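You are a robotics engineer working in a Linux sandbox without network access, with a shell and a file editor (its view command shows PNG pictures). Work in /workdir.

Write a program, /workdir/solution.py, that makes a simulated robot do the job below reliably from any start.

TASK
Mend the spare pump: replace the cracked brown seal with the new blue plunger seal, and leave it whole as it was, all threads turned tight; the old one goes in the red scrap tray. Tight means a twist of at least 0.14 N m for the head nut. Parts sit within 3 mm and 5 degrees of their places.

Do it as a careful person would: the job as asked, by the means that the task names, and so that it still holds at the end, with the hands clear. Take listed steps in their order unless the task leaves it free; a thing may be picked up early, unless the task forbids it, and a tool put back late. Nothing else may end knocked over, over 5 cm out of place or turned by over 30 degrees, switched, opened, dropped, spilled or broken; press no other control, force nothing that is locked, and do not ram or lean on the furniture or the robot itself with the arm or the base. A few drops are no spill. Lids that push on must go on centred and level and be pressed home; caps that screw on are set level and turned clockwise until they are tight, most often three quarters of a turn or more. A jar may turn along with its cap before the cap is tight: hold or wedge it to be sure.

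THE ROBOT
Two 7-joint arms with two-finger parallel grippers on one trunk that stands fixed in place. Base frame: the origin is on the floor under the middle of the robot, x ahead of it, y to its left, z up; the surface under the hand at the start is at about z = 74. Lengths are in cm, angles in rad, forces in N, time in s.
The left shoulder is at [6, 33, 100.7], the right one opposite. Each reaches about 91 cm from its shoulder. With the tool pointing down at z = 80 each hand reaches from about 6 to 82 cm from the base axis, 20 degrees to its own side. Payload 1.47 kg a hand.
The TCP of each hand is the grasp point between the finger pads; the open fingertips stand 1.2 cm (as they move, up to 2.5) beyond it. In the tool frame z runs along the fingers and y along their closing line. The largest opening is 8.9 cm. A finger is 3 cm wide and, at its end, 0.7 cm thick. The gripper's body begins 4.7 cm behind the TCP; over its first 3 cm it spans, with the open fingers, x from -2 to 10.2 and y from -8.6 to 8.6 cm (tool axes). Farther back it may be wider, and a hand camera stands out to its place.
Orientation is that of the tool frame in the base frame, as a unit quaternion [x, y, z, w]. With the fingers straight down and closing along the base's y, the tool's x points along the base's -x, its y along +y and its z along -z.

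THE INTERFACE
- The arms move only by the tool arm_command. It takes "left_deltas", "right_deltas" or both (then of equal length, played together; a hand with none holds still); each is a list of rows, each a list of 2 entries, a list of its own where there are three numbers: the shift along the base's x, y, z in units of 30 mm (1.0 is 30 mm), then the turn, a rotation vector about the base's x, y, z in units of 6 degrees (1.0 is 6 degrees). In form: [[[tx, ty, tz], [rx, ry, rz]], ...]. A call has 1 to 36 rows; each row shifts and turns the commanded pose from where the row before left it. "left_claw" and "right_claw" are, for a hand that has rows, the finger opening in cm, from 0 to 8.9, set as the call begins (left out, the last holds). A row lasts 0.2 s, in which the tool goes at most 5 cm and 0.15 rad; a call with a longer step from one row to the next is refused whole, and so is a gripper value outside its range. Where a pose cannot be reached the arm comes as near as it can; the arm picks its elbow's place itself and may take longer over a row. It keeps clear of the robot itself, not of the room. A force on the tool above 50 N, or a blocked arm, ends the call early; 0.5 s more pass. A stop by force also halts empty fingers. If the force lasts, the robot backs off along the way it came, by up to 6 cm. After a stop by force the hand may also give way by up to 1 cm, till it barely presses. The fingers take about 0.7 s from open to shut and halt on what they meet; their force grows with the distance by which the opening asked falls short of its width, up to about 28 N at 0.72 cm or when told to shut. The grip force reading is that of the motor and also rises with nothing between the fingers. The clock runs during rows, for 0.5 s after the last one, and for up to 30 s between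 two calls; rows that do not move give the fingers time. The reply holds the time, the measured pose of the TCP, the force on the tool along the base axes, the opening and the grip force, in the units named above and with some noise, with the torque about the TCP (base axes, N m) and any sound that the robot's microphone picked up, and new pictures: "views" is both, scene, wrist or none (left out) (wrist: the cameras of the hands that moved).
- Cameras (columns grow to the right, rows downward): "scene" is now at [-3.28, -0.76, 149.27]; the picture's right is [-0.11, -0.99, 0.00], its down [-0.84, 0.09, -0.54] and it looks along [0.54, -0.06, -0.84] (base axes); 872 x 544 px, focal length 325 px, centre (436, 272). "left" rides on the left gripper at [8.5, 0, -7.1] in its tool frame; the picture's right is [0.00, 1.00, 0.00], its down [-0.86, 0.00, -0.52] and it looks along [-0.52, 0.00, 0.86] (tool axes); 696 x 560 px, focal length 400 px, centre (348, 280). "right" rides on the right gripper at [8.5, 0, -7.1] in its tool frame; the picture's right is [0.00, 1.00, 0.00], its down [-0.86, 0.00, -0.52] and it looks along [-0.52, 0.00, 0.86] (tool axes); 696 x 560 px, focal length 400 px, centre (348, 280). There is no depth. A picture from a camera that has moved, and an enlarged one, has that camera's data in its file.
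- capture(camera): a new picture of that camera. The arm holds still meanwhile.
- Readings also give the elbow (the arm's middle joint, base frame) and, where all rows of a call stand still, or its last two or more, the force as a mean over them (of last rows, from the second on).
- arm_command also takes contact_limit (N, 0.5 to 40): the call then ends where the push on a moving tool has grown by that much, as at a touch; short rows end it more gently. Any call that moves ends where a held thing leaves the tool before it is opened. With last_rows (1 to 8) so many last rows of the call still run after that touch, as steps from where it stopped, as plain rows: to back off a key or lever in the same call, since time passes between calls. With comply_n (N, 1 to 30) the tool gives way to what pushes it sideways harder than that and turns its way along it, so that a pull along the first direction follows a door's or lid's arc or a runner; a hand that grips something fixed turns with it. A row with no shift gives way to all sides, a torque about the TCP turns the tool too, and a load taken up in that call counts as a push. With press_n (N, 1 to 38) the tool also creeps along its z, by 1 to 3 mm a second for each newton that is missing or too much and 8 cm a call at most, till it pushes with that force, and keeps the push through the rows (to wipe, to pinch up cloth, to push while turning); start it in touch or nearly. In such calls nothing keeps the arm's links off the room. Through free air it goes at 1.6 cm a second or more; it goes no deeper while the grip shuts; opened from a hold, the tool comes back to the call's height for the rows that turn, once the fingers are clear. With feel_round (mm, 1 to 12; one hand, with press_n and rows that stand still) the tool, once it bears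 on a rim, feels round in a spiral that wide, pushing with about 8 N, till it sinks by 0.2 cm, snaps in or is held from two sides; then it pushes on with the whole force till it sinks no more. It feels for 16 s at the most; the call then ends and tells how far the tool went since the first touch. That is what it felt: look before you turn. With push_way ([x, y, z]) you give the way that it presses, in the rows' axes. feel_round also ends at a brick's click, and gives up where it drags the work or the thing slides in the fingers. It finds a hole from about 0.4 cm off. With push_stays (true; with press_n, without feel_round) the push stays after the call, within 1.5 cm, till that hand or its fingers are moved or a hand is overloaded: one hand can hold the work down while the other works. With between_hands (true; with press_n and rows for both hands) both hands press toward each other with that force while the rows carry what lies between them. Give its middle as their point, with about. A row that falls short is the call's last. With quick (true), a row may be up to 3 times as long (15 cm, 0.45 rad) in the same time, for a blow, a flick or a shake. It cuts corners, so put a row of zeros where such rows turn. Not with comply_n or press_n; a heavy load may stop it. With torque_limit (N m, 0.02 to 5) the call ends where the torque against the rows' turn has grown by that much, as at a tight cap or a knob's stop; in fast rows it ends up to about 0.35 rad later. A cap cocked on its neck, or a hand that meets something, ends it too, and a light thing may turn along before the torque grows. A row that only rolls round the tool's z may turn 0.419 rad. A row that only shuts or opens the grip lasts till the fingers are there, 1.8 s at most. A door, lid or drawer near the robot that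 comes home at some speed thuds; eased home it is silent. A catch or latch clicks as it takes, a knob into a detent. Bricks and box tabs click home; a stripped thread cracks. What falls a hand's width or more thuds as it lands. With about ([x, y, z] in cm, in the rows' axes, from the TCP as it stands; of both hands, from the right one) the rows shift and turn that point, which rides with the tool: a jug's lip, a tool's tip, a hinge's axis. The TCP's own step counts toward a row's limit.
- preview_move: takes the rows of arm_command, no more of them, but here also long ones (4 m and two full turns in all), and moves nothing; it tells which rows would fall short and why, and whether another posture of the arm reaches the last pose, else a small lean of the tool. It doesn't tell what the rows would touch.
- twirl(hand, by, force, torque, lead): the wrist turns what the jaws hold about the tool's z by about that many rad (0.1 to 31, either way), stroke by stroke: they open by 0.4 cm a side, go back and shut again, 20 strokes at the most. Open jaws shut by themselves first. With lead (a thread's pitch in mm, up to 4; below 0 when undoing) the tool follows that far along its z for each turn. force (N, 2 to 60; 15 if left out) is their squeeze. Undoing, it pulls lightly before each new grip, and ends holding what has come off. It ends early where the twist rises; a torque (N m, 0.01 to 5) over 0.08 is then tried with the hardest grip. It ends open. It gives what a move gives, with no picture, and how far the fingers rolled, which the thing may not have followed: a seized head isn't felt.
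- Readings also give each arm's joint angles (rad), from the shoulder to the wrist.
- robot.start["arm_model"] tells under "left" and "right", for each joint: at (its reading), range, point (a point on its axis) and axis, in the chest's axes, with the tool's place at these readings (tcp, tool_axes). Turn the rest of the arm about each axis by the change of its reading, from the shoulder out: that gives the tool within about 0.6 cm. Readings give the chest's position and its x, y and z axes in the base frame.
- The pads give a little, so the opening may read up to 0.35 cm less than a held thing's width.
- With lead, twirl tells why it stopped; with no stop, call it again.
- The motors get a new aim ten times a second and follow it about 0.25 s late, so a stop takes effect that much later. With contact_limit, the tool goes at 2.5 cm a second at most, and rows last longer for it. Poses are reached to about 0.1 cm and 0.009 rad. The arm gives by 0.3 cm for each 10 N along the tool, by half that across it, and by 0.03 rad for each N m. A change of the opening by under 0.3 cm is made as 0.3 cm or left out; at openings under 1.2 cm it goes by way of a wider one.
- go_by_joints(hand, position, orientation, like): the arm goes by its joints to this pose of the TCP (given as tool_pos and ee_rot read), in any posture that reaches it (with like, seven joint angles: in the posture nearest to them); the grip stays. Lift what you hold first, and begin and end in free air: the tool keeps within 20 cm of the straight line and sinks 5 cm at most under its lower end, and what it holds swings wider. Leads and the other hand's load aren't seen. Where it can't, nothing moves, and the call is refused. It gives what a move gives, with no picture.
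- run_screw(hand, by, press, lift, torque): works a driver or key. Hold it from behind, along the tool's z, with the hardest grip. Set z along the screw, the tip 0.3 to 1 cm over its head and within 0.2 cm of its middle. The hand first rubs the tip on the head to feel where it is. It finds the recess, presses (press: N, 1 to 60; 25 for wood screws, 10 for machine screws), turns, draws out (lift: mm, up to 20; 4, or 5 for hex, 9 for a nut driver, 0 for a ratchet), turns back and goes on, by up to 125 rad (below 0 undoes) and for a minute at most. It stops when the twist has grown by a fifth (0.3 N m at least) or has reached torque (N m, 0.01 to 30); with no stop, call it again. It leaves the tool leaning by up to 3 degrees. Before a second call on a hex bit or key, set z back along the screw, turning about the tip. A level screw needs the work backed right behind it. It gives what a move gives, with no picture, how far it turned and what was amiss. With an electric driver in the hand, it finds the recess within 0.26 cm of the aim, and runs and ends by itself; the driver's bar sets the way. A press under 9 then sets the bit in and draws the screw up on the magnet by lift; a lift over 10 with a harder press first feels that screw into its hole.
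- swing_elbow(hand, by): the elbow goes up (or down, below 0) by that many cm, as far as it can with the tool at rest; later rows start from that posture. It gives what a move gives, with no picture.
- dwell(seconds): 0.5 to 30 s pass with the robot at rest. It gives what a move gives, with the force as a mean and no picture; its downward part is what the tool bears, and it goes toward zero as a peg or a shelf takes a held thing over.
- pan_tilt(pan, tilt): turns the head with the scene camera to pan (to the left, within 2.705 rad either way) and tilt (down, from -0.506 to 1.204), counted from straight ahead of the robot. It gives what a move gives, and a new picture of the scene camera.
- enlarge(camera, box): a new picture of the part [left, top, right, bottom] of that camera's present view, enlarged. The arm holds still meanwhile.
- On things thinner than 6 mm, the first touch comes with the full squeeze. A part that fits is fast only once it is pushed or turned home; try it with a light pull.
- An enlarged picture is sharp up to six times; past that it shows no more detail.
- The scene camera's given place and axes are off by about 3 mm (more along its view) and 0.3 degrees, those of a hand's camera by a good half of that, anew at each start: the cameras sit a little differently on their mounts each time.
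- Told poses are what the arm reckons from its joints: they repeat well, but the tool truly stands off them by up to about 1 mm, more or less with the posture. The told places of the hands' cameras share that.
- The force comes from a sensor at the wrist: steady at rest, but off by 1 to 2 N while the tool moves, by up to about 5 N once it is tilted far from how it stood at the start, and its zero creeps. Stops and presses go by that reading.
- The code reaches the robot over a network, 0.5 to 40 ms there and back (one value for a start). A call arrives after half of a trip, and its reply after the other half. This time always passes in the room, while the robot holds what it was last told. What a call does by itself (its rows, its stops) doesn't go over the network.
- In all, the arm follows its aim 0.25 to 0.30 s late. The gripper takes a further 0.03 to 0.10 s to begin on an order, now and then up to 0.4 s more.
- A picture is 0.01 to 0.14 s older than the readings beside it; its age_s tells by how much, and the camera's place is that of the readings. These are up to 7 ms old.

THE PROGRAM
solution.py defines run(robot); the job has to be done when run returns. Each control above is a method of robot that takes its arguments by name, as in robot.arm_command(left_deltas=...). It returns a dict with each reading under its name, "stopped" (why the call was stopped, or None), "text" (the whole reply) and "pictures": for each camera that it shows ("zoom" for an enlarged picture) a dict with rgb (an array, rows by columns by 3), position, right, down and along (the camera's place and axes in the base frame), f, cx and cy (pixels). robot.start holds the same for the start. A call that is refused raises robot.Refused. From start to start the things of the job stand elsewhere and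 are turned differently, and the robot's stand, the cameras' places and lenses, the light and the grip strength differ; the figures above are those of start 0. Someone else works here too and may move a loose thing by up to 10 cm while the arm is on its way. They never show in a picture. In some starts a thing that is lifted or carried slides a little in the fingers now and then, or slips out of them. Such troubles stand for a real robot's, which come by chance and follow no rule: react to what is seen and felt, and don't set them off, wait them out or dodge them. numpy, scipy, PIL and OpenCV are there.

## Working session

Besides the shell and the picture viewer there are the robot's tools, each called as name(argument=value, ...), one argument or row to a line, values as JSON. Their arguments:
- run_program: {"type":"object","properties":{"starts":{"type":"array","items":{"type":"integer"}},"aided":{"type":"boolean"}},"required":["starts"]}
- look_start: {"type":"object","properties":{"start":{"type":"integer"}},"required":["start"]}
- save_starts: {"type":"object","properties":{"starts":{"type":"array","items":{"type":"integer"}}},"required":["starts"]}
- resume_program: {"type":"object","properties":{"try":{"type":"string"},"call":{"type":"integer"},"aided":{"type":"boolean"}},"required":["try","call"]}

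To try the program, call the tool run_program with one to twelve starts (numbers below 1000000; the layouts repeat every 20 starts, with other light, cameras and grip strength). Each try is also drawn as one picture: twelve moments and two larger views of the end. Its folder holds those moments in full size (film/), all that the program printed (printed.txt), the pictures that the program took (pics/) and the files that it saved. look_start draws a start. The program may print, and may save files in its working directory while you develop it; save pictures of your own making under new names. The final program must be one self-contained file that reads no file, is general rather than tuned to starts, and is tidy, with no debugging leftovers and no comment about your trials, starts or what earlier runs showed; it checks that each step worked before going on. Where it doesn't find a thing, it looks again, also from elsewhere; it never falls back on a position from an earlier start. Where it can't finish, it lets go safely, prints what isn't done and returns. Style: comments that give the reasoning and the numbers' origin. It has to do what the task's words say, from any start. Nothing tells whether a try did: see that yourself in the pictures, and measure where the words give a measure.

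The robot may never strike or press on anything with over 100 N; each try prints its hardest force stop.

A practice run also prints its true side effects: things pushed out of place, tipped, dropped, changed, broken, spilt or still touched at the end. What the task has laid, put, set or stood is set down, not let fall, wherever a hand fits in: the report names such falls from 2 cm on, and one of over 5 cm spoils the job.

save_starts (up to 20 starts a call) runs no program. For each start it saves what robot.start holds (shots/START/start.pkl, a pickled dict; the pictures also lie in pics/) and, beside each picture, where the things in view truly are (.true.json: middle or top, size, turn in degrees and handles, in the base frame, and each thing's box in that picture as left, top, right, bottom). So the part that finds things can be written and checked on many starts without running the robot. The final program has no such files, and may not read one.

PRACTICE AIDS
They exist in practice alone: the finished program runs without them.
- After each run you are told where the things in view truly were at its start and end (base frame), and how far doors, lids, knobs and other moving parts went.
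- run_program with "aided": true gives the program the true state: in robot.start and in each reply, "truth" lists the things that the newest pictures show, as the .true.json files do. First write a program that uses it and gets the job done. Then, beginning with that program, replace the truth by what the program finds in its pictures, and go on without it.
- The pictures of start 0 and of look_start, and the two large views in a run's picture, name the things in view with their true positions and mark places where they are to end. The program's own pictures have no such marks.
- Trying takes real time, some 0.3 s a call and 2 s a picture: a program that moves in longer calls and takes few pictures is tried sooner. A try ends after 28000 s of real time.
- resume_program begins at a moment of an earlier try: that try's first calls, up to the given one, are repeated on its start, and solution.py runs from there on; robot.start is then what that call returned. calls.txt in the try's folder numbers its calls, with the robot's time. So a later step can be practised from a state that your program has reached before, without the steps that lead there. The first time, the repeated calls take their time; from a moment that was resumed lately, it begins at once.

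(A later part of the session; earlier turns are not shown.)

```bash
cd /workdir && sed -n 481,920p solution.py
```

```text
def seal_shape(stretch=(1, 1, 1)):
    outside, bore = ([ring(radius, z) * stretch for z in (0, 1.08)] for radius in (1.08, 0.64))
    return [Solid(*outside, rims=bore)]


def new_seal(name, colour):
    seal = Ring(name, seal_shape(), (2.15, 2.15, 1.1), 0, colour, ring(0.85, 0.9))
    seal.give = 1.2  # the full grip squashes it flat
    return seal


def new_stack():
    """The seal case with the brass head on it; the valves between them stay in when both are lifted."""
    shape = [prism(oblong(13.56, 4.24, 0.37, 0), 0, 3.2),
             prism(oblong(13.24, 3.19, 0.3, 0), 3.2, HEAD_TOP, [ring(0.49, 0, (x, 0)) for x in STUDS])]
    shape += [Solid(ring(1.015, HEAD_TOP, (x, 0), 6), ring(1.015, HEAD_TOP + 0.43, (x, 0), 6)) for x in PLUNGERS]
    return Thing('the head with the seal case', shape, (13.6, 4.2, HEAD_TOP), 180, is_brass,
                 oblong(9, 2, 0.9, HEAD_TOP), [(0, 0, 13.6, 4.2, HEAD_TOP), (0, 0, 6.2, 2, HEAD_TOP + 0.5)], [HEAD_TOP])


def new_pump(stack):
    """Base plate, crankcase and motor, as first seen: with the stack on it."""
    motor = Solid(*[ring(4.43, x, (0, 5.43))[:, [2, 0, 1]] for x in (11, 23.6)])
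    shape = [prism(oblong(33.5, 12.3, 0.1, 0, (7.75, 0)), 0, 0.65), prism(oblong(15.2, 7.7, 0.8, 0), 0.65, DECK), motor]
    shape += [Solid(part.corners + UP * DECK) for part in stack.shape[:2]]
    columns = [(7.75, 0, 33.5, 12.3, PLATE), (0, 0, 15.2, 8, DECK), (15.7, 0, 16, 8.9, 10)]
    columns += [(x, 0, 0.8, 0.8, DECK + STUD_TOP) for x in STUDS]
    columns += [(x, 0, 2.2, 2.2, DECK + PLUNGER_TOP) for x in PLUNGERS]
    return Thing('the pump', shape, (15, 12, 13), 360, is_brass, stack.skin + UP * DECK, columns, [PLATE, DECK])


def new_tray():
    rim = oblong(12, 10, 0.78, 2.45)
    shape = [Solid(oblong(12, 10, 0.78, 0), rim, rims=[rim])]
    walls = [(x, 0, 0.5, 10, 2.6) for x in (-5.75, 5.75)] + [(0, y, 12, 0.5, 2.6) for y in (-4.75, 4.75)]
    return Thing('the red scrap tray', shape, (12, 10, 2.6), 180, is_red, oblong(10, 8, 3, 1.5),
                 [(0, 0, 12, 10, TRAY_FLOOR)] + walls, [TRAY_FLOOR])


def new_wrench():
    rounding = [(0.52 * (1 - math.cos(a)), 0.52 * (1 - math.sin(a))) for a in np.radians([0, 22, 45, 68, 90])]
    handle = [oblong(8 - 2 * inward, 1.65 - 2 * inward, 0.521 - inward, HANDLE + side * (0.9 - lower))
              for side in (1, -1) for inward, lower in rounding]
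    collar = Solid(ring(0.55, 7.35), ring(0.75, 8), ring(0.78, 8.7))
    neck = ring(0.49, 3.05)
    socket = Solid(ring(1.07, 0), ring(1.07, 2.2), neck, rims=[neck])
    shape = [Solid(*handle), collar, Solid(neck, ring(0.49, 7.4)), socket]
    return Wrench('the tee wrench', shape, (8, 2.2, 10.3), 180, is_blue, oblong(6, 0.4, 0.1, HANDLE))


def new_stand():
    shape = [prism(oblong(6, 6, 0.2, 0), 0, STAND_TOP, [ring(1.18, 0)])]
    return Thing('the wrench stand', shape, (6, 6, STAND_TOP), 90)


def new_leaflet():
    """An A3 board that leans back by 30 degrees on a prop; the origin is under its lower edge."""
    board = [np.array([[x, back + 15 * rise, 26.5 * rise] for x in (-21, 21) for rise in (0, 1)]) for back in (0, 0.3)]
    steps = [(0, (20 + y) / 2, 42, 20 - y, min(26.5, 1.8 * (y + 1))) for y in range(15)]
    return Thing('the leaflet', [Solid(*board)], (42, 20, 26.5), 360, columns=steps)


PLUNGER_SHAPE = [Solid(ring(0.6, 0), ring(0.6, PLUNGER_TOP - 0.25), ring(0.45, PLUNGER_TOP))]

# The rubber pad and the steel tip of each wide-open finger, in the tool's frame.
FINGER_SHAPE = [Solid(*[oblong(length, width, corner, side * y, (tip - length / 2, 0.05))[:, [1, 2, 0]] for y in faces])
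                for side in (1, -1)
                for length, width, corner, tip, faces in ((4.0, 2.935, 0.29, 1.095, (4.452, 4.567)),
                                                          (1.8, 3.416, 0.37, 1.071, (4.567, 5.048)))]


def box_points(low, high, spacing=1.0):
    """A grid of points over the faces of a box."""
    lines = [np.linspace(a, b, math.ceil(abs(b - a) / spacing) + 1) for a, b in zip(low, high)]
    grid = np.stack(np.meshgrid(*lines), -1).reshape(-1, 3)
    return grid[((grid == low) | (grid == high)).any(1)]


class Room:
    """The bench as upright blocks: what a hand has to keep off, and what a part can lie on."""

    def __init__(self, things):
        rows = []
        for thing in things:
            if thing.pose is not None and thing.small:
                rows.append([*thing.middle[:2], 0, *[max(thing.size) / 2] * 2, thing.middle[2] + max(thing.size) / 2])
            elif thing.pose is not None:
                for x, y, length, width, top in thing.columns:
                    at = thing.pose.place([x, y, top])
                    rows.append([*at[:2], math.radians(thing.pose.yaw), length / 2, width / 2, at[2]])
        self.levels = [TABLE] + [thing.pose.at[2] + z for thing in things if thing.pose for z in thing.shelves]
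        self.x, self.y, self.yaw, self.half_length, self.half_width, self.top = np.reshape(rows, (-1, 6)).T

    def _beside(self, points):
        """The level distance from each point to each block."""
        dx, dy = points[:, :1] - self.x, points[:, 1:2] - self.y
        c, s = np.cos(self.yaw), np.sin(self.yaw)
        along, across = abs(c * dx + s * dy) - self.half_length, abs(c * dy - s * dx) - self.half_width
        return np.hypot(along.clip(0), across.clip(0))

    def floor(self, points, margin=0.0):
        """The height of what is under each point, or within `margin` of being so."""
        return np.where(self._beside(np.atleast_2d(points)) <= margin, self.top, TABLE).max(1, initial=TABLE)

    def gap(self, points, level):
        """How near the points come to any block that stands out over a level."""
        gaps = np.hypot(self._beside(points), (points[:, 2:] - self.top).clip(0))
        return gaps[:, self.top > level + 0.1].min(initial=99)

    def hides(self, point, eye):
        sight = point + np.linspace(0, 1, 200)[:, None] * (eye - point)
        return (self.floor(sight) > sight[:, 2] + 0.5).any()


LEVEL_PLAY = (0.3, 0.3, 0.005, 0.01, 0.01, 8)  # of a thing that rests on something level
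LOOSE_PLAY = (0.3, 0.3, 0.2, 3, 3, 8)          # of a long one that has fallen, perhaps across something


def settle(view, thing, poses, radius):
    """Fit a resting thing near one of the poses; None if it isn't there."""
    found = []
    for _, group in itertools.groupby(poses, lambda pose: round(pose.R[2, 2], 1)):
        rough = scan(view, thing.shape, list(group), radius)
        if rough.match < 0.2:
            continue
        middle = rough.place(thing.centre)
        if not thing.small:  # from close by, a degree moves its ends by several pixels
            turned = [Pose(middle, turn(step) @ rough.R).carrying(Pose(-thing.centre))
                      for step in np.arange(-3, 3.1, 0.5)]
            rough = scan(view, thing.shape, turned, 0.35)
        play = LOOSE_PLAY if rough.tilt > 45 and not thing.small else LEVEL_PLAY
        pose = fit(view, thing.shape, rough, play, pivot=middle)
        if pose.match > 0.45 and thing.has_colour(view, pose):
            pose.match -= thing.doubt(view, pose)
            found.append(pose)
    return max((pose for pose in found if pose.match > 0.45), key=lambda pose: pose.match, default=None)


def search(view, thing, room, near, within):
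    """Look for a thing all over a picture, no farther than `within` from the point `near`."""
    if thing.colour is not is_steel:
        marks = patches(view, thing.colour)
    else:  # without a colour to go by, it takes some ten pixels to tell it
        size = max(thing.size) / view.pixel_size(near)
        marks = specks(view, min(size, 40)) if size > 10 else []
    skin, seeds = thing.skin.mean(0), []
    for (pixel, extent), level in itertools.product(marks, room.levels if thing.small else [TABLE]):
        spot = view.on_level(pixel, level + skin[2])
        sight = view.camera.at - spot
        if norm((spot - near)[:2]) < within and 0.4 < extent * view.pixel_size(spot) / max(thing.size) < 2.5:
            visible = sight[2] > 0.4 * norm(sight) and not room.hides(spot, view.camera.at)
            if not thing.small or (visible and abs(room.floor(spot)[0] - level) < 0.1):
                seeds.append((norm((spot - near)[:2]), pixel, level))
    found = []
    for _, pixel, level in sorted(seeds, key=lambda seed: seed[0])[:30]:
        poses = thing.postures(UP * level)
        for pose in poses:
            pose.at += view.on_level(pixel, pose.place(skin)[2]) - pose.place(skin)
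        found.append(settle(view, thing, poses, max(1.3, thing.size[0] / 5)))
    return max(filter(None, found), key=lambda pose: pose.match, default=None)


# --------------------------------------------------------------------------------- the hands

STILL = [[0, 0, 0], [0, 0, 0]]
WIDE = 8.9


def fingertips(opening):
    """How far the fingertips stand beyond the TCP; felt out against the table."""
    return np.interp(opening, (0, 1.3, 2.2, 3.2, 4.2, 6, WIDE), (2.43, 2.52, 2.52, 2.47, 2.39, 2.11, 1.21))


def finger_boxes(opening):
    """Each finger's tip and the link behind it, as opposite corners in the tool's frame."""
    tip, inner = fingertips(opening), opening / 2
    return [((-width, side * inner, tip - near), (width, side * (inner + thick), tip - far))
            for side in (1, -1) for width, thick, near, far in ((1.75, 0.75, 0, 2), (2, 2.8, 2, 4.2))]


def hand_points(opening):
    """Points all over the hand: fingers, knuckles, camera and wrist."""
    span = min(opening / 2 + 4.8, 8.6)
    boxes = finger_boxes(opening) + [((-2.1, -span, -8), (2.1, span, fingertips(opening) - 4.2)),
                                     ((2, -2.3, -12), (10.2, 2.3, -4.7))]
    return np.concatenate([box_points(*box) for box in boxes] + [ring(5.5, z) for z in range(-26, -7, 2)])


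class Hand:
    """One arm with its gripper and camera.

    Rows add to the commanded pose, which no reading shows, and each landing scatters about it by
    0.3 mm. So `aim` and `angles` keep that pose by adding up the rows, and only lean on the readings.
    """

    def __init__(self, robot, side):
        self.robot, self.side, self.sign = robot, side, 1 if side == 'left' else -1
        self.shoulder = np.array([6, 33 * self.sign, 100.7])
        self.home = np.array([25.0, 45 * self.sign, 110]), np.array([180.0 - 120 * self.sign, 0, 0])
        self.readings = dict(robot.start)
        self.aim, self.angles = self.tool.at, angles_of(self.tool.R, self._wrist_yaw())
        self.load = self.hold = None  # the held thing, and its pose in the tool's frame
        self.load_width = 0.0
        self.sight = None  # a view with the camera's pose in the tool's frame

    def _read(self, name):
        return np.array(self.readings[f'{self.side}_{name}'], float)

    @property
    def tool(self):
        return Pose(self._read('tool_pos'), Rotation.from_quat(self._read('ee_rot')).as_matrix())

    @property
    def held(self):
        return self.tool.carrying(self.hold)

    @property
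    def force(self):
        return self._read('contact_force')

    @property
    def opening(self):
        return float(self._read('opening'))

    def note_load(self, thing, hold):
        self.load, self.hold, self.load_width = thing, hold, self.opening

    def twist_about(self, tip):
        """The torque about the vertical through a point of the tool (N m)."""
        return (self._read('wrist_torque') - np.cross(self.tool.R @ tip / 100, self.force))[2]

    def facing(self, at):
        """The yaw that has the last joint in mid-range at a place; it turns 180 either way from there."""
        return 180 + heading(at - self.shoulder)

    def _wrist_yaw(self):
        return self.facing(self.tool.at) + self.sign * math.degrees(self._read('joint angles')[6])

    def _wrist(self, at, angles):
        """The wrist joint, from the shoulder. This length and those in `slack` are the arm model's."""
        return at - 24.7 * attitude(angles)[:, 2] - self.shoulder

    def slack(self, at, angles=ORIGIN):
        """How much farther the arm could stretch."""
        wrist = self._wrist(at, angles)
        return 64.8 - math.hypot(norm(wrist[:2]) - 7.6, wrist[2])

    def cramped(self, at, angles):
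        """Whether the wrist would come so near the shoulder or the chest that the arm folds up."""
        wrist = self._wrist(at, angles)
        return norm(wrist[:2]) < 24 or wrist[0] < 15

    def reaches(self, *places):
        return all(self.slack(at) > 0.7 for at in places)

    def _call(self, control, **arguments):
        try:
            reply = getattr(self.robot, control)(**arguments)
        except self.robot.Refused as refusal:
            raise Trouble(f'the {self.side} arm refused a move ({refusal})') from refusal
        self.readings.update(reply)
        return reply['stopped'] or ''

    def _reckon(self):
        """Take over a reading that is off by more than a landing's scatter, else a sixth of it."""
        miss, askew = self.tool.at - self.aim, angles_of(self.tool.R, self.angles[0]) - self.angles
        self.aim = self.aim + np.where(abs(miss) > 0.12, miss, miss / 6)
        self.angles = self.angles + np.where(abs(askew) > 0.8, askew, askew / 6)
        return norm(miss), norm(askew)

    def unwind(self):
        """Go home in the arm's plainest posture: elbow up, every joint far from its ends."""
        at, angles = self.home
        # On that way the tool may swing wide and sink 5 cm, so it starts from well over the leaflet.
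        rows = [[[0, 0, 1], [0, 0, 0]]] * round((at[2] - self.tool.at[2]) / 3)
        if rows:
            self._call('arm_command', **{self.side + '_deltas': rows})
            self._reckon()
        inward = (180 - self.facing(at)) * self.sign
        like = np.radians([inward, 0, 0, 115, 0, 75, self.sign * (angles[0] - self.facing(at))])
        self._call('go_by_joints', hand=self.side, position=at.tolist(), like=like.tolist(),
                   orientation=Rotation.from_matrix(attitude(angles)).as_quat().tolist())
        self.aim, self.angles = at, angles
        self._reckon()

    def raise_elbow(self):
        self._call('swing_elbow', hand=self.side, by=40)

    def _falls_short(self, rows):
        return 'fall short' in self.robot.preview_move(**{self.side + '_deltas': rows})['text']

    def follow(self, points, angles, pace=3.0, touch=None, tip=ORIGIN):
        """Lead the tool's point `tip` along a path, `pace` cm a row. True if it met `touch` N on the way."""
        track = np.vstack([np.append(self.aim + attitude(self.angles) @ tip, self.angles), np.hstack([points, angles])])
        shift, swing = (norm(np.diff(part, axis=0), axis=1) for part in (track[:, :3], track[:, 3:]))
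        # A row may turn 8.6 degrees at most.
        effort = np.cumsum([0, *np.maximum((shift + np.radians(swing) * norm(tip)) / pace, swing / 7.5) + 1e-6])
        marks = np.linspace(0, effort[-1], math.ceil(effort[-1]) + 1)
        track = np.column_stack([np.interp(marks, effort, column) for column in track.T])
        poses = [Pose(row[:3] - attitude(row[3:]) @ tip, attitude(row[3:])) for row in track]
        rows = [[((b.at - a.at) / 3).tolist(), (Rotation.from_matrix(b.R @ a.R.T).as_rotvec(degrees=True) / 6).tolist()]
                for a, b in zip(poses, poses[1:])]
        for first in range(0, len(rows), 34):  # a call takes 36
            part = rows[first:first + 34]
            # An arm that falls short leaves its line without a stop, so ask first.
            if (shift.sum() > 1.5 or swing.sum() > 4) and self._falls_short(part):
                self.raise_elbow()
                if self._falls_short(part):
                    raise Stuck(f'the {self.side} hand cannot get there')
            options = {'contact_limit': touch} if touch else {}
            wait = [] if touch else [STILL] * 2  # the arm follows its aim 0.3 s late
            stopped = self._call('arm_command', **{self.side + '_deltas': part + wait}, **options)
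            last, tool = first + len(part), self.tool
            if stopped:
                last = min(range(first, last + 1),
                           key=lambda k: norm(poses[k].at - tool.at) + norm(poses[k].R - tool.R))
            self.aim, self.angles = poses[last].at, track[last, 3:]
            miss, askew = self._reckon()
            if self.load and ('left the tool' in stopped or self.opening < self.load_width - self.load.give):
                raise Dropped(f'{self.load.name} slipped out of the fingers')
            if stopped and touch:
                return True
            if stopped:
                raise Trouble(f'the {self.side} hand was held up: {stopped}')
            if miss > 0.8 or askew > 4:
                raise Stuck(f'the {self.side} hand fell short')
        return False

    def go(self, at, angles=None, **options):
        return self.follow([at], [self.angles if angles is None else angles], **options)

    def shift(self, step, **options):
        return self.go(self.aim + step, **options)

    def swivel(self, angle, tip):
        """Turn about the vertical through a point of the tool."""
        self.go(self.aim + attitude(self.angles) @ tip, self.angles + [angle, 0, 0], tip=tip)

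    def claw(self, opening):
        self._call('arm_command', **{self.side + '_deltas': [STILL], self.side + '_claw': float(opening)})

    def rest(self):
        self._call('dwell', seconds=0.5)

    def twirl(self, **options):
        """Spin a nut with the fingers; returns why it stopped."""
        stopped = self._call('twirl', hand=self.side, force=20, **options)
        self.angles = np.array([angles_of(self.tool.R, self._wrist_yaw())[0], *self.angles[1:]])
        self._reckon()
        return stopped

    def calibrate(self):
        """Find how the camera sits on its mount, from where it sees the wide-open fingers.

        Its told place is off by 2 mm or so, more than the parts' fits allow. Needs bare table below.
        """
        self.rest()
        picture = self.robot.capture(camera=self.side)['pictures'][self.side]
        view, tool = View(picture), self.tool
        eye, axes = view.camera.at, view.camera.R
        guesses = [Pose(tool.at + depth * axes[:, 2], tool.R) for depth in np.arange(-0.6, 0.61, 0.15)]
        rough = scan(view, FINGER_SHAPE, guesses, 0.6, axes)
        seen = fit(view, FINGER_SHAPE, rough, (0.5, 0.5, 0.5, 0.17, 0.17, 0.17), axes, eye)  # its told axes are good
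        self.sight = View(picture, cast_of(picture), seen.relative(view.camera))
        return seen.match > 0.4

    def look(self, points=None):
        """A view from the hand's camera, with empty fingers blanked out; enlarged on `points`, if given."""
        self.rest()
        tool = self.tool
        if points is None:
            picture = self.robot.capture(camera=self.side)['pictures'][self.side]
        else:
            box = box_around(self.sight, tool.local(points))
            picture = self.robot.enlarge(camera=self.side, box=box)['pictures']['zoom']
        view = View(picture, self.sight.white, tool.carrying(self.sight.camera))
        if self.load is None:
            for box in finger_boxes(self.opening):
                view.hide(tool.place(box_points(*box, spacing=9)))
        return view


def box_around(view, points):
    """A part of the picture, of its own shape, that holds the points; a third of its width at least."""
    size, pixels = np.array(view.rgb.shape[1::-1]), view.project(points)
    half = size / 2 * np.clip(((np.ptp(pixels, axis=0) + 60) / size).max(), 1 / 3, 1)
    middle = np.clip((pixels.min(0) + pixels.max(0)) / 2, half, size - half)
    return np.concatenate([middle - half, middle + half]).round().astype(int).tolist()


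# ------------------------------------------------------------- finding, taking and setting down

HOVER = 6.5      # over a grip; the fingertips then clear every loose thing, wherever it has been moved
LEAN_BACK = -65  # any farther, and the gripper's body would meet the table


class Bench:
    """The things on the table, and the handling that is the same for all of them."""

    def __init__(self, robot):
        self.robot, self.hands = robot, [Hand(robot, 'left'), Hand(robot, 'right')]
        self.stack, self.nuts = new_stack(), [new_nut(), new_nut()]
        self.pump, self.tray, self.leaflet = new_pump(self.stack), new_tray(), new_leaflet()
        self.wrench, self.stand = new_wrench(), new_stand()
        self.old_seal = new_seal('the brown seal', is_brown)
        self.new_seal = new_seal('the blue seal', is_blue)
        # The new seal is soft: 2 mm under its width holds it with some 2 N and leaves it nearly round.
        self.new_seal.squeeze, self.new_seal.held_shape = 1.95, seal_shape((1.03, 0.91, 1))
        # 7 mm under the case's width gives the full grip, yet cannot close on the narrower head alone.
        self.stack.squeeze = 3.5
        self.things = [self.pump, self.stack, *self.nuts, self.old_seal, self.new_seal,
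                       self.tray, self.wrench, self.stand, self.leaflet]
        self.white = None
        self.snags = []  # TCP poses at which the fingers met something unforeseen

    def room(self, without=None):
        left_out = [without] + [hand.load for hand in self.hands]
        return Room([thing for thing in self.things if thing not in left_out])

    def hand_for(self, *places):
        """The left hand if it reaches them all, as the pump's open end is on its side; else the right."""
        for hand in self.hands:
            if hand.reaches(*places):
                return hand
        raise Trouble('neither hand reaches')

    # ----- getting about

    def headroom(self, hand, at, angles, body):
        """The point, raised till hand and load pass over all that is within 2 cm of them."""
        points = body @ attitude(angles).T + at
        # A load goes low, where a slip does least harm; but a small one over the tray's rim.
        least = TABLE + (1.5 if hand.load is self.stack else 3.2)
        return at + UP * max(0, (np.maximum(self.room().floor(points, 2) + 1.5, least) - points[:, 2]).max())

    def route(self, hand, at):
        """41 points on the way to a place. A load goes round by the front rather than along over the
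        pump, where a fallen part would be hard to get back."""
```

```bash
cd /workdir && sed -n 921,1320p solution.py
```

```text
        pump, corners = self.pump.pose, [hand.aim, at]
        if hand.load and hand.load is not self.stack:
            ends = pump.local(corners)
            over = np.mean(Room([self.pump]).floor(np.linspace(*corners, 41)) > TABLE) * norm((at - hand.aim)[:2])
            if over > 15 and ends[:, 1].max() < 6.5:
                corners[1:1] = pump.place([[x, min(y, -13), z] for x, y, z in ends])
        marks = np.cumsum([0, *norm(np.diff(corners, axis=0)[:, :2], axis=1) + 1e-3])
        stations = np.linspace(0, marks[-1], 41)
        return np.column_stack([np.interp(stations, marks, column) for column in np.transpose(corners)])

    def travel(self, hand, at, angles, opening=None, stay_clear=False):
        """Go to a pose over whatever is in the way, with the other hand at home."""
        for other in self.hands:
            if other is not hand:
                self.retire(other)
        if opening is not None and abs(hand.opening - opening) > 0.3:
            hand.claw(opening)
        try:
            self.glide(hand, at, angles)
        except Stuck:  # the posture drifts from move to move, till a joint is at its end
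            hand.unwind()
            self.glide(hand, at, angles)
        if hand.aim[2] > at[2] + 0.13 and not stay_clear:
            hand.go(at, pace=2)

    def glide(self, hand, at, angles):
        body = hand_points(hand.opening)
        path, turns = self.route(hand, at), np.linspace(hand.angles, angles, 41)
        if hand.load:
            body = np.vstack([body, hand.hold.place(hand.load.corners)])
            path[1:-1, 2] = TABLE
        heights = np.array([self.headroom(hand, *station, body)[2] for station in zip(path, turns)])
        # One hump at most, with slopes, so that the lagging arm doesn't cut its corners by much.
        heights = np.minimum(np.maximum.accumulate(heights), np.maximum.accumulate(heights[::-1])[::-1])
        way = np.cumsum([0, *norm(np.diff(path[:, :2], axis=0), axis=1) + 0.15 * norm(turns[1] - turns[0])])
        path[:, 2] = (heights - (4 if hand.load else 1.5) * abs(way - way[:, None])).max(1)
        if path[0, 2] > hand.aim[2] + 0.3:
            hand.go(path[0])
        hand.follow(path, turns)

    def retire(self, hand):
        if norm(hand.aim - hand.home[0]) > 1:
            self.travel(hand, *hand.home)

    # ----- finding

    def scene(self, pan=0.0):
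        picture = self.robot.pan_tilt(pan=pan, tilt=0.95)['pictures']['scene']
        if self.white is None:
            self.white = cast_of(picture)
        return View(picture, self.white)

    def survey(self):
        """Find everything before anything is taken apart, and check the hands' cameras."""
        for hand in self.hands:
            hand.unwind()
        ahead, pump = np.array([50, 0, TABLE]), self.pump
        for pan in (0.0, 0.35, -0.35):
            view = self.scene(pan)
            pump.pose = pump.pose or search(view, pump, self.room(), ahead, 50)
            if pump.pose is None:
                continue
            self.stack.pose = pump.pose.carrying(Pose(UP * DECK))
            behind = [pump.pose.carrying(Pose([x, 22, 0], turn(yaw))) for x in (-9, 9) for yaw in range(-30, 31, 3)]
            self.leaflet.pose = self.leaflet.pose or scan(view, self.leaflet.shape, behind, 14)
            for thing in (self.wrench, self.tray, self.new_seal):
                thing.pose = thing.pose or search(view, thing, self.room(), ahead, 50)
            if self.wrench.pose and self.tray.pose:
                break
        else:
            raise Trouble('the pump, the wrench and the tray are not all in sight')
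        self.stand.pose = self.wrench.pose
        for hand, beyond in zip(self.hands[::-1], (40, -20)):
            self.calibrate(hand, beyond)
        if self.new_seal.pose is None:
            self.hunt(self.new_seal)
        self.new_seal.lost = False

    def calibrate(self, hand, beyond):
        """Over the bare table beyond the pump's end, looking outward; if need be, turned a little."""
        for aside in (0, 35, -35):
            angles = np.array([180 - (90 + aside) * hand.sign, 0, 0])
            self.travel(hand, self.pump.pose.place([beyond, -8, 14]), angles, WIDE, stay_clear=True)
            if hand.calibrate():
                return
        raise Trouble(f'the {hand.side} camera does not show its fingers')

    def see(self, view, thing, within=0):
        """Whether a view shows the thing where it was, or `within` so far of there; notes its pose if so."""
        near = thing.pose.place(thing.skin.mean(0)) if thing.pose else self.pump.pose.at
        pose = None
        if thing in self.nuts:
            for twin in self.nuts:
                if twin is not thing and not twin.lost:
                    view.hide(twin.pose.place(twin.corners))
        if thing.pose:
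            foot = np.append(near[:2], self.room(thing).floor(near)[0] if thing.small else TABLE)
            pose = settle(view, thing, thing.postures(foot), 1.3)
        if within and pose is None:
            pose = search(view, thing, self.room(thing), near, within)
        if pose is None:
            return False
        if thing is self.stack and abs(wrap(pose.yaw - thing.pose.yaw)) > 90:
            pose.R = turn(180) @ pose.R  # its ends look alike, but are to go back as they were
        thing.pose = pose
        return True

    def peer(self, spot, height=20, yaw=None):
        """A hand's view of a spot on the table from above, or from as near there as it gets."""
        at = np.append(spot[:2], TABLE + height)
        hand = max(self.hands, key=lambda h: (h.load is not None, min(h.slack(at), 1), -norm(h.aim - at)))
        while hand.slack(at + UP * 4) < 1:
            at[:2] += (hand.shoulder - at)[:2] / norm((hand.shoulder - at)[:2])
        aside = 0 if yaw is None else np.clip(wrap(yaw - hand.facing(at)), -145, 145)
        with contextlib.suppress(Stuck):
            angles = np.array([hand.facing(at) + aside, 0, 0])
            self.travel(hand, at, angles, None if hand.load else WIDE, stay_clear=True)
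        return hand.look()

    def confirm(self, thing):
        """Whether it shows the same from a side where nothing hides it, looking into its bore."""
        room, first = self.room(thing), thing.middle
        x, y, _ = self.pump.pose.local(first)
        if not (-50 < x < 58 and -28 < y < 25):  # the table's edges
            return False
        for _ in range(2):
            axis = thing.pose.R[:, 2]
            way = max(ring(1, 0, sides=12), key=lambda way: abs(way @ axis) + 0.1 * abs(way[1])
                      - 2 * room.hides(first - UP * 0.5, first - 14 * way + UP * 21))
            if not self.see(self.peer(first - 6 * way, 14, heading(way)), thing) or norm(thing.middle - first) > 1.5:
                break
            if abs(axis @ thing.pose.R[:, 2]) > 0.9:
                return True
        return False

    def views_about(self, centre):
        """Ever farther views in search of something that was last at `centre`."""
        yield self.peer(centre)
        for hand in self.hands:
            if hand.load is None:
                self.retire(hand)
        whole = self.scene()
        box = box_around(whole, centre + 15 * ring(1, 0, sides=8))
        yield View(self.robot.enlarge(camera='scene', box=box)['pictures']['zoom'], self.white)
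        yield whole
        # The pump hides the strip behind it from the head.
        behind = self.pump.pose.place([[x, 6, 0] for x in (0, 18, -18, 36)])
        for spot in [*sorted(behind, key=lambda spot: norm(spot - centre)), *(centre + ring(13, 0, sides=4))]:
            yield self.peer(spot)

    def hunt(self, thing):
        last, centre = thing.pose, thing.middle if thing.pose else self.pump.pose.at
        for view in self.views_about(np.append(centre[:2], TABLE)):
            for _ in range(3):
                if not self.see(view, thing, 60):
                    break
                view.hide(thing.pose.place(thing.corners))
                if not thing.small or self.confirm(thing):
                    thing.lost = False
                    return
                thing.pose = last
        raise Trouble(f'{thing.name} is nowhere to be seen')

    # ----- taking

    def best_grip(self, thing, hands):
        """The hand, the grip, and the TCP and angles for it that have the most room; None if none has any."""
        room, level = self.room(thing), thing.pose.place(thing.corners)[:, 2].min()
        options = []
        for hand, grip in itertools.product(hands, thing.grips()):
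            facing = hand.facing(grip.point)
            yaw = facing + wrap(grip.yaw - facing)
            if abs(yaw - facing) < 145:
                turning = abs(yaw - hand.angles[0]) / 600 + abs(yaw - facing) / 900
                options.append((grip.cost + turning + hands.index(hand), hand, grip, np.array([yaw, grip.lean, 0])))
        best, merit = None, -math.inf
        for cost, hand, grip, angles in sorted(options, key=lambda option: option[0]):
            if 1.5 - cost < merit:
                break
            R, tip = attitude(angles), fingertips(grip.width)
            # The lowest corner of the pads goes 7.5 mm under the point, but stays 2.3 mm off the floor.
            rise = grip.point[2] - max(level + 0.23, grip.point[2] - 0.75)
            depth = (rise - (1.5 - grip.edge * np.sign(grip.lean)) * abs(R[2, 0])) / -R[2, 2]
            at = grip.point - R @ [grip.edge, 0, tip - depth]
            if depth < (0.15 if thing.lying else 0.6 - thing.size[2] / 2) or hand.slack(at + UP * HOVER, angles) < 0.7:
                continue
            gap = room.gap(hand_points(grip.width + 1.8) @ R.T + at, level)
            cost += 2 * sum(norm(snag.at - at) < 1 and abs(snag.R[:, 1] @ R[:, 1]) > 0.97 for snag in self.snags)
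            if gap > 0.15 and min(gap, 1.5) - cost > merit:
                best, merit = (hand, grip, at, angles), min(gap, 1.5) - cost
        return best

    def grasp(self, hand, thing, at, angles, grip=None):
        """Come straight down from above the thing, and shut on it."""
        hand.go(np.append(at[:2], hand.aim[2]), angles)
        if hand.go(at, pace=0.5, touch=5) and hand.aim[2] > at[2] + 0.3:
            self.snags.append(Pose(at, attitude(angles)))
            raise Trouble(f'the fingers met something on the way to {thing.name}')
        self.shut_on(hand, thing, *(grip[:2] if grip else (thing.middle, thing.size[1])))

    def shut_on(self, hand, thing, point, width):
        hand.claw(thing.squeeze)
        if not -thing.give < hand.opening - width < 0.35:
            hand.claw(width + 1.8)
            raise Trouble(f'the fingers did not shut on {thing.name}')
        hold, point = hand.tool.relative(thing.pose), thing.pose.local(point)
        if not thing.small:  # the pads have turned its flat sides to lie against them
            side = hold.R[:, abs(hold.R[1]).argmax()]
            hold.R = Rotation.from_rotvec(np.cross(side * np.sign(side[1]), [0, 1, 0])).as_matrix() @ hold.R
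        hold.at[1] -= hold.place(point)[1]  # and the jaws have centred it
        hand.note_load(thing, hold)

    def lift(self, hand, height, limit=20):
        """Raise the load straight up. A light grip reads the same with nothing in it, so that is looked at."""
        thing = hand.load
        if hand.shift(UP * height, pace=0.5, touch=limit):
            raise Trouble(f'{thing.name} has caught on something')
        if thing is self.new_seal and not thing.has_colour(hand.look(), hand.held):
            raise Dropped(f'{thing.name} is not in the fingers')

    def pick(self, thing, hands):
        """Take a loose thing from wherever it now lies; returns the hand that has it."""
        for _ in range(6):
            if thing.lost:
                self.hunt(thing)
            plan = self.best_grip(thing, hands)
            if plan is None:
                thing.lost = True
                raise Trouble(f'there is no room to take {thing.name}')
            hand, grip, at, angles = plan
            self.travel(hand, at + UP * HOVER, angles, grip.width + 1.8, stay_clear=True)
            view = hand.look()
            thing.lost = not self.see(view, thing)
            if thing.lost:
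                continue
            if norm(self.tray.middle - thing.middle) < 15:  # it may have been moved, too
                self.see(view, self.tray)
            taker, grip, at, angles = self.best_grip(thing, hands) or [None] * 4
            if taker is hand and norm((at - hand.aim)[:2]) < 1.3 and norm(angles - hand.angles) < 35:
                if abs(hand.opening - grip.width - 1.8) > 0.3:
                    hand.claw(grip.width + 1.8)
                self.grasp(hand, thing, at, angles, grip)
                self.lift(hand, 1.5)
                return hand, grip
        raise Trouble(f'{thing.name} could not be taken')

    def take(self, thing, *places):
        """Take a thing upright and squarely, in a hand that reaches the places.

        Where the first grip cannot be such a one, the thing is set down in the open and taken again.
        """
        able = [hand for hand in self.hands if hand.reaches(*places)]
        for _ in range(4):
            hand, grip = self.pick(thing, able + [hand for hand in self.hands if hand not in able])
            if hand in able and grip.cost == 0 and not thing.lying:
                return hand
            self.park(hand, hand if hand in able else self.hand_for(*places))
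        raise Trouble(f'{thing.name} could not be taken squarely')

    # ----- setting down

    def resting_place(self, hand, spot, angles):
        """The TCP at which the load touches down on a spot."""
        held = Pose(ORIGIN, attitude(angles)).carrying(hand.hold)
        return spot - np.append(held.place(hand.load.centre)[:2], held.place(hand.load.corners)[:, 2].min())

    def set_down(self, hand, spot, angles):
        thing, at = hand.load, self.resting_place(hand, spot, angles)
        self.travel(hand, at + UP * 1.8, angles)
        hand.go(at - UP * 0.6, pace=0.15, touch=6 if thing is self.stack else 3)
        self.release(hand, hand.held)
        hand.shift(-HOVER * attitude(angles)[:, 2])

    def release(self, hand, pose):
        thing, hand.load = hand.load, None
        thing.pose, thing.lost = pose, False
        hand.claw(max(hand.opening, thing.size[1] * thing.small) + 1.6)

    def can_stand_up(self, hand):
        """Whether leaning the hand back as far as it goes near the table would leave the load upright."""
        leant = Pose(ORIGIN, attitude([0, LEAN_BACK, 0]))
        held = leant.carrying(hand.hold)
        fingers, foot = leant.place(hand_points(hand.opening))[:, 2].min(), held.place(hand.load.corners)[:, 2].min()
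        return hand.load.would_stand(held) and fingers > foot - 0.3

    def open_spots(self, thing, near):
        """Places on the table with room about them, nearest first. Its front edge is 28 cm from the pump."""
        room, pump = self.room(), self.pump.pose
        spots = np.array([[x, y, 0] for x in range(-36, 49, 3) for y in range(-21, 1, 3)])
        if thing is not self.stack:  # the strip off the pump's open end is kept for that
            spots = spots[(spots[:, 1] < -7) | (spots[:, 0] > 0)]
        spots = [spot for spot in pump.place(spots) if room.gap(spot[None], TABLE) > 5.5]
        if thing is self.wrench:  # the leaning hand that takes it again needs this much beside anything tall
            spots = [spot for spot in spots if room.gap(spot[None], TABLE + 5) > 14]
        outward = 0.5 if thing is self.stack else 0
        return sorted(spots, key=lambda spot: norm((spot - near)[:2]) + outward * pump.local(spot)[0])

    def park(self, hand, taker=None):
        """Set the load down on the nearest open spot in the taker's reach; upright, if the grip allows."""
        thing, room, stand_up = hand.load, self.room(), self.can_stand_up(hand)
        body = np.vstack([hand_points(hand.opening + 1.8), hand.hold.place(thing.corners)])
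        lean = LEAN_BACK if stand_up else hand.angles[1]
        if not thing.small and hand.held.tilt < 20:  # level it, in case it has swivelled between the pads
            lean = angles_of(hand.hold.R.T, 0)[1]
        for spot in self.open_spots(thing, hand.aim):
            if not (taker or hand).reaches(spot + UP * 10):
                continue
            facing = hand.facing(spot)
            handy = facing if stand_up else np.clip(hand.angles[0], facing - 90, facing + 90)
            if hand.held.tilt > 45 and not stand_up:  # across the arm, where the better grip is easy
                handy = facing + wrap(hand.angles[0] - heading(hand.held.R[:, 2]) + 90, 180)
            for yaw in handy + np.array([0, 20, -20, 40, -40, 60, -60]):
                angles = np.array([yaw, lean, 0])
                at = self.resting_place(hand, spot, angles)
                R = attitude(angles)
                handles = hand.slack(at + UP * HOVER, angles) > 1 and not hand.cramped(at - HOVER * R[:, 2], angles)
                if handles and room.gap(body @ R.T + at, TABLE) > 2.5:
                    return self.set_down(hand, spot, angles)
        raise Trouble(f'there is no room to set {thing.name} down')


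# ----------------------------------------------------------------------------------- the job

FINGER_TIGHT = 0.1  # N m; the fingers slip on a nut from 0.13 N m on, short of what is asked
TIGHT = 0.33        # N m; the 0.14 that is asked, with room for the reading's scatter of 0.05
HANDLE_DEPTH = 1.0  # the wrench's handle goes this far beyond the TCP, to clear the gripper's body


class Job(Bench):
    """The repair, step by step. Each step begins by looking, so that it can be tried again."""

    def __init__(self, robot):
        super().__init__(robot)
        self.studs = self.plunger = None  # the nuts' seats, and the old seal's x on the pump

    def on_pump(self, x, height=0.0, yaw=0.0):
        return self.pump.pose.carrying(Pose([x, 0, DECK + height], turn(yaw)))

    def slanted(self, hand):
        """Angles for work on the pump: the camera 30 degrees off its axis, so that no stud is in the way."""
        return np.array([180 + wrap(self.pump.pose.yaw + 90 - 120 * hand.sign), 0, 0])

    @property
    def fitter(self):
        return self.hand_for(*[self.on_pump(x, 12).at for x in STUDS])

    # ----- looking at the pump

    def stack_on_pump(self, seated=False):
        """The stack's pose if it is on the studs, else None."""
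        hand, seat = self.fitter, self.on_pump(0)
        self.travel(hand, seat.at + UP * 12, self.slanted(hand) + [30 * hand.sign, 0, 0], WIDE)
        view = hand.look()
        heights = [0] if seated else np.arange(0, 2.1, 0.3)  # a seal that is not home holds it up
        guesses = [self.on_pump(0, height, yaw) for height in heights for yaw in (-2, -1, 0, 1, 2)]
        rough = scan(view, self.stack.shape, guesses, 1.5 if seated else 0.1)
        pose = fit(view, self.stack.shape, rough, LEVEL_PLAY if seated else (0.04, 0.04, 0.3, 1, 1, 0.3))
        return pose if pose.match > 0.35 and self.stack.has_colour(view, pose) else None

    def nut_on(self, k, seated=False):
        """The pose of the nut on a stud, else None.

        One picture cannot tell height from distance, so either the stud's place is taken as known,
        or else that the nut is seated.
        """
        hand, seat = self.fitter, self.studs[k]
        self.travel(hand, seat.at + UP * 6, self.slanted(hand), 3)
        view, shape = hand.look(seat.place(ring(1.5, 1))), self.nuts[k].shape
        rises = [0] if seated else np.arange(0, 1.4, 0.1)
        guesses = [Pose(seat.at + UP * rise, turn(yaw)) for rise in rises for yaw in range(0, 60, 10)]
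        rough = scan(view, shape, guesses, 0.4 if seated else 0.06)
        pose = fit(view, shape, rough, LEVEL_PLAY if seated else (0.03, 0.03, 0.3, 0.01, 0.01, 8))
        return pose if pose.match > 0.45 else None

    def plunger_view(self, hand, x):
        seat = self.on_pump(x)
        self.travel(hand, seat.at + UP * 9, self.slanted(hand), None if hand.load else 4.2)
        return hand.look(seat.place(ring(2, 1)))

    def seal_on(self, view, seal, x):
        """The pose of that seal if it is down on the plunger at x, else None."""
        pose = scan(view, seal.shape, [self.on_pump(x)], 0.25)
        if pose.match > 0.3 and seal.has_colour(view, pose):
            return fit(view, seal.shape, pose, LEVEL_PLAY)
        return None

    def measure_pump(self):
        pose = self.stack_on_pump(seated=True)
        if pose is None:
            raise Trouble('the pump head is not to be seen from above')
        self.pump.pose = Pose(np.append(pose.at[:2], TABLE), turn(pose.yaw))
        self.stack.pose = self.on_pump(0)
        self.studs = [self.on_pump(x, HEAD_TOP) for x in STUDS]
        for k in (1, 0):
            pose = self.nut_on(k, seated=True)
            if pose is None:
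                raise Trouble('a head nut is not to be seen')
            self.studs[k].at[:2] = pose.at[:2]
            self.nuts[k].pose, self.nuts[k].lost = pose, False
```

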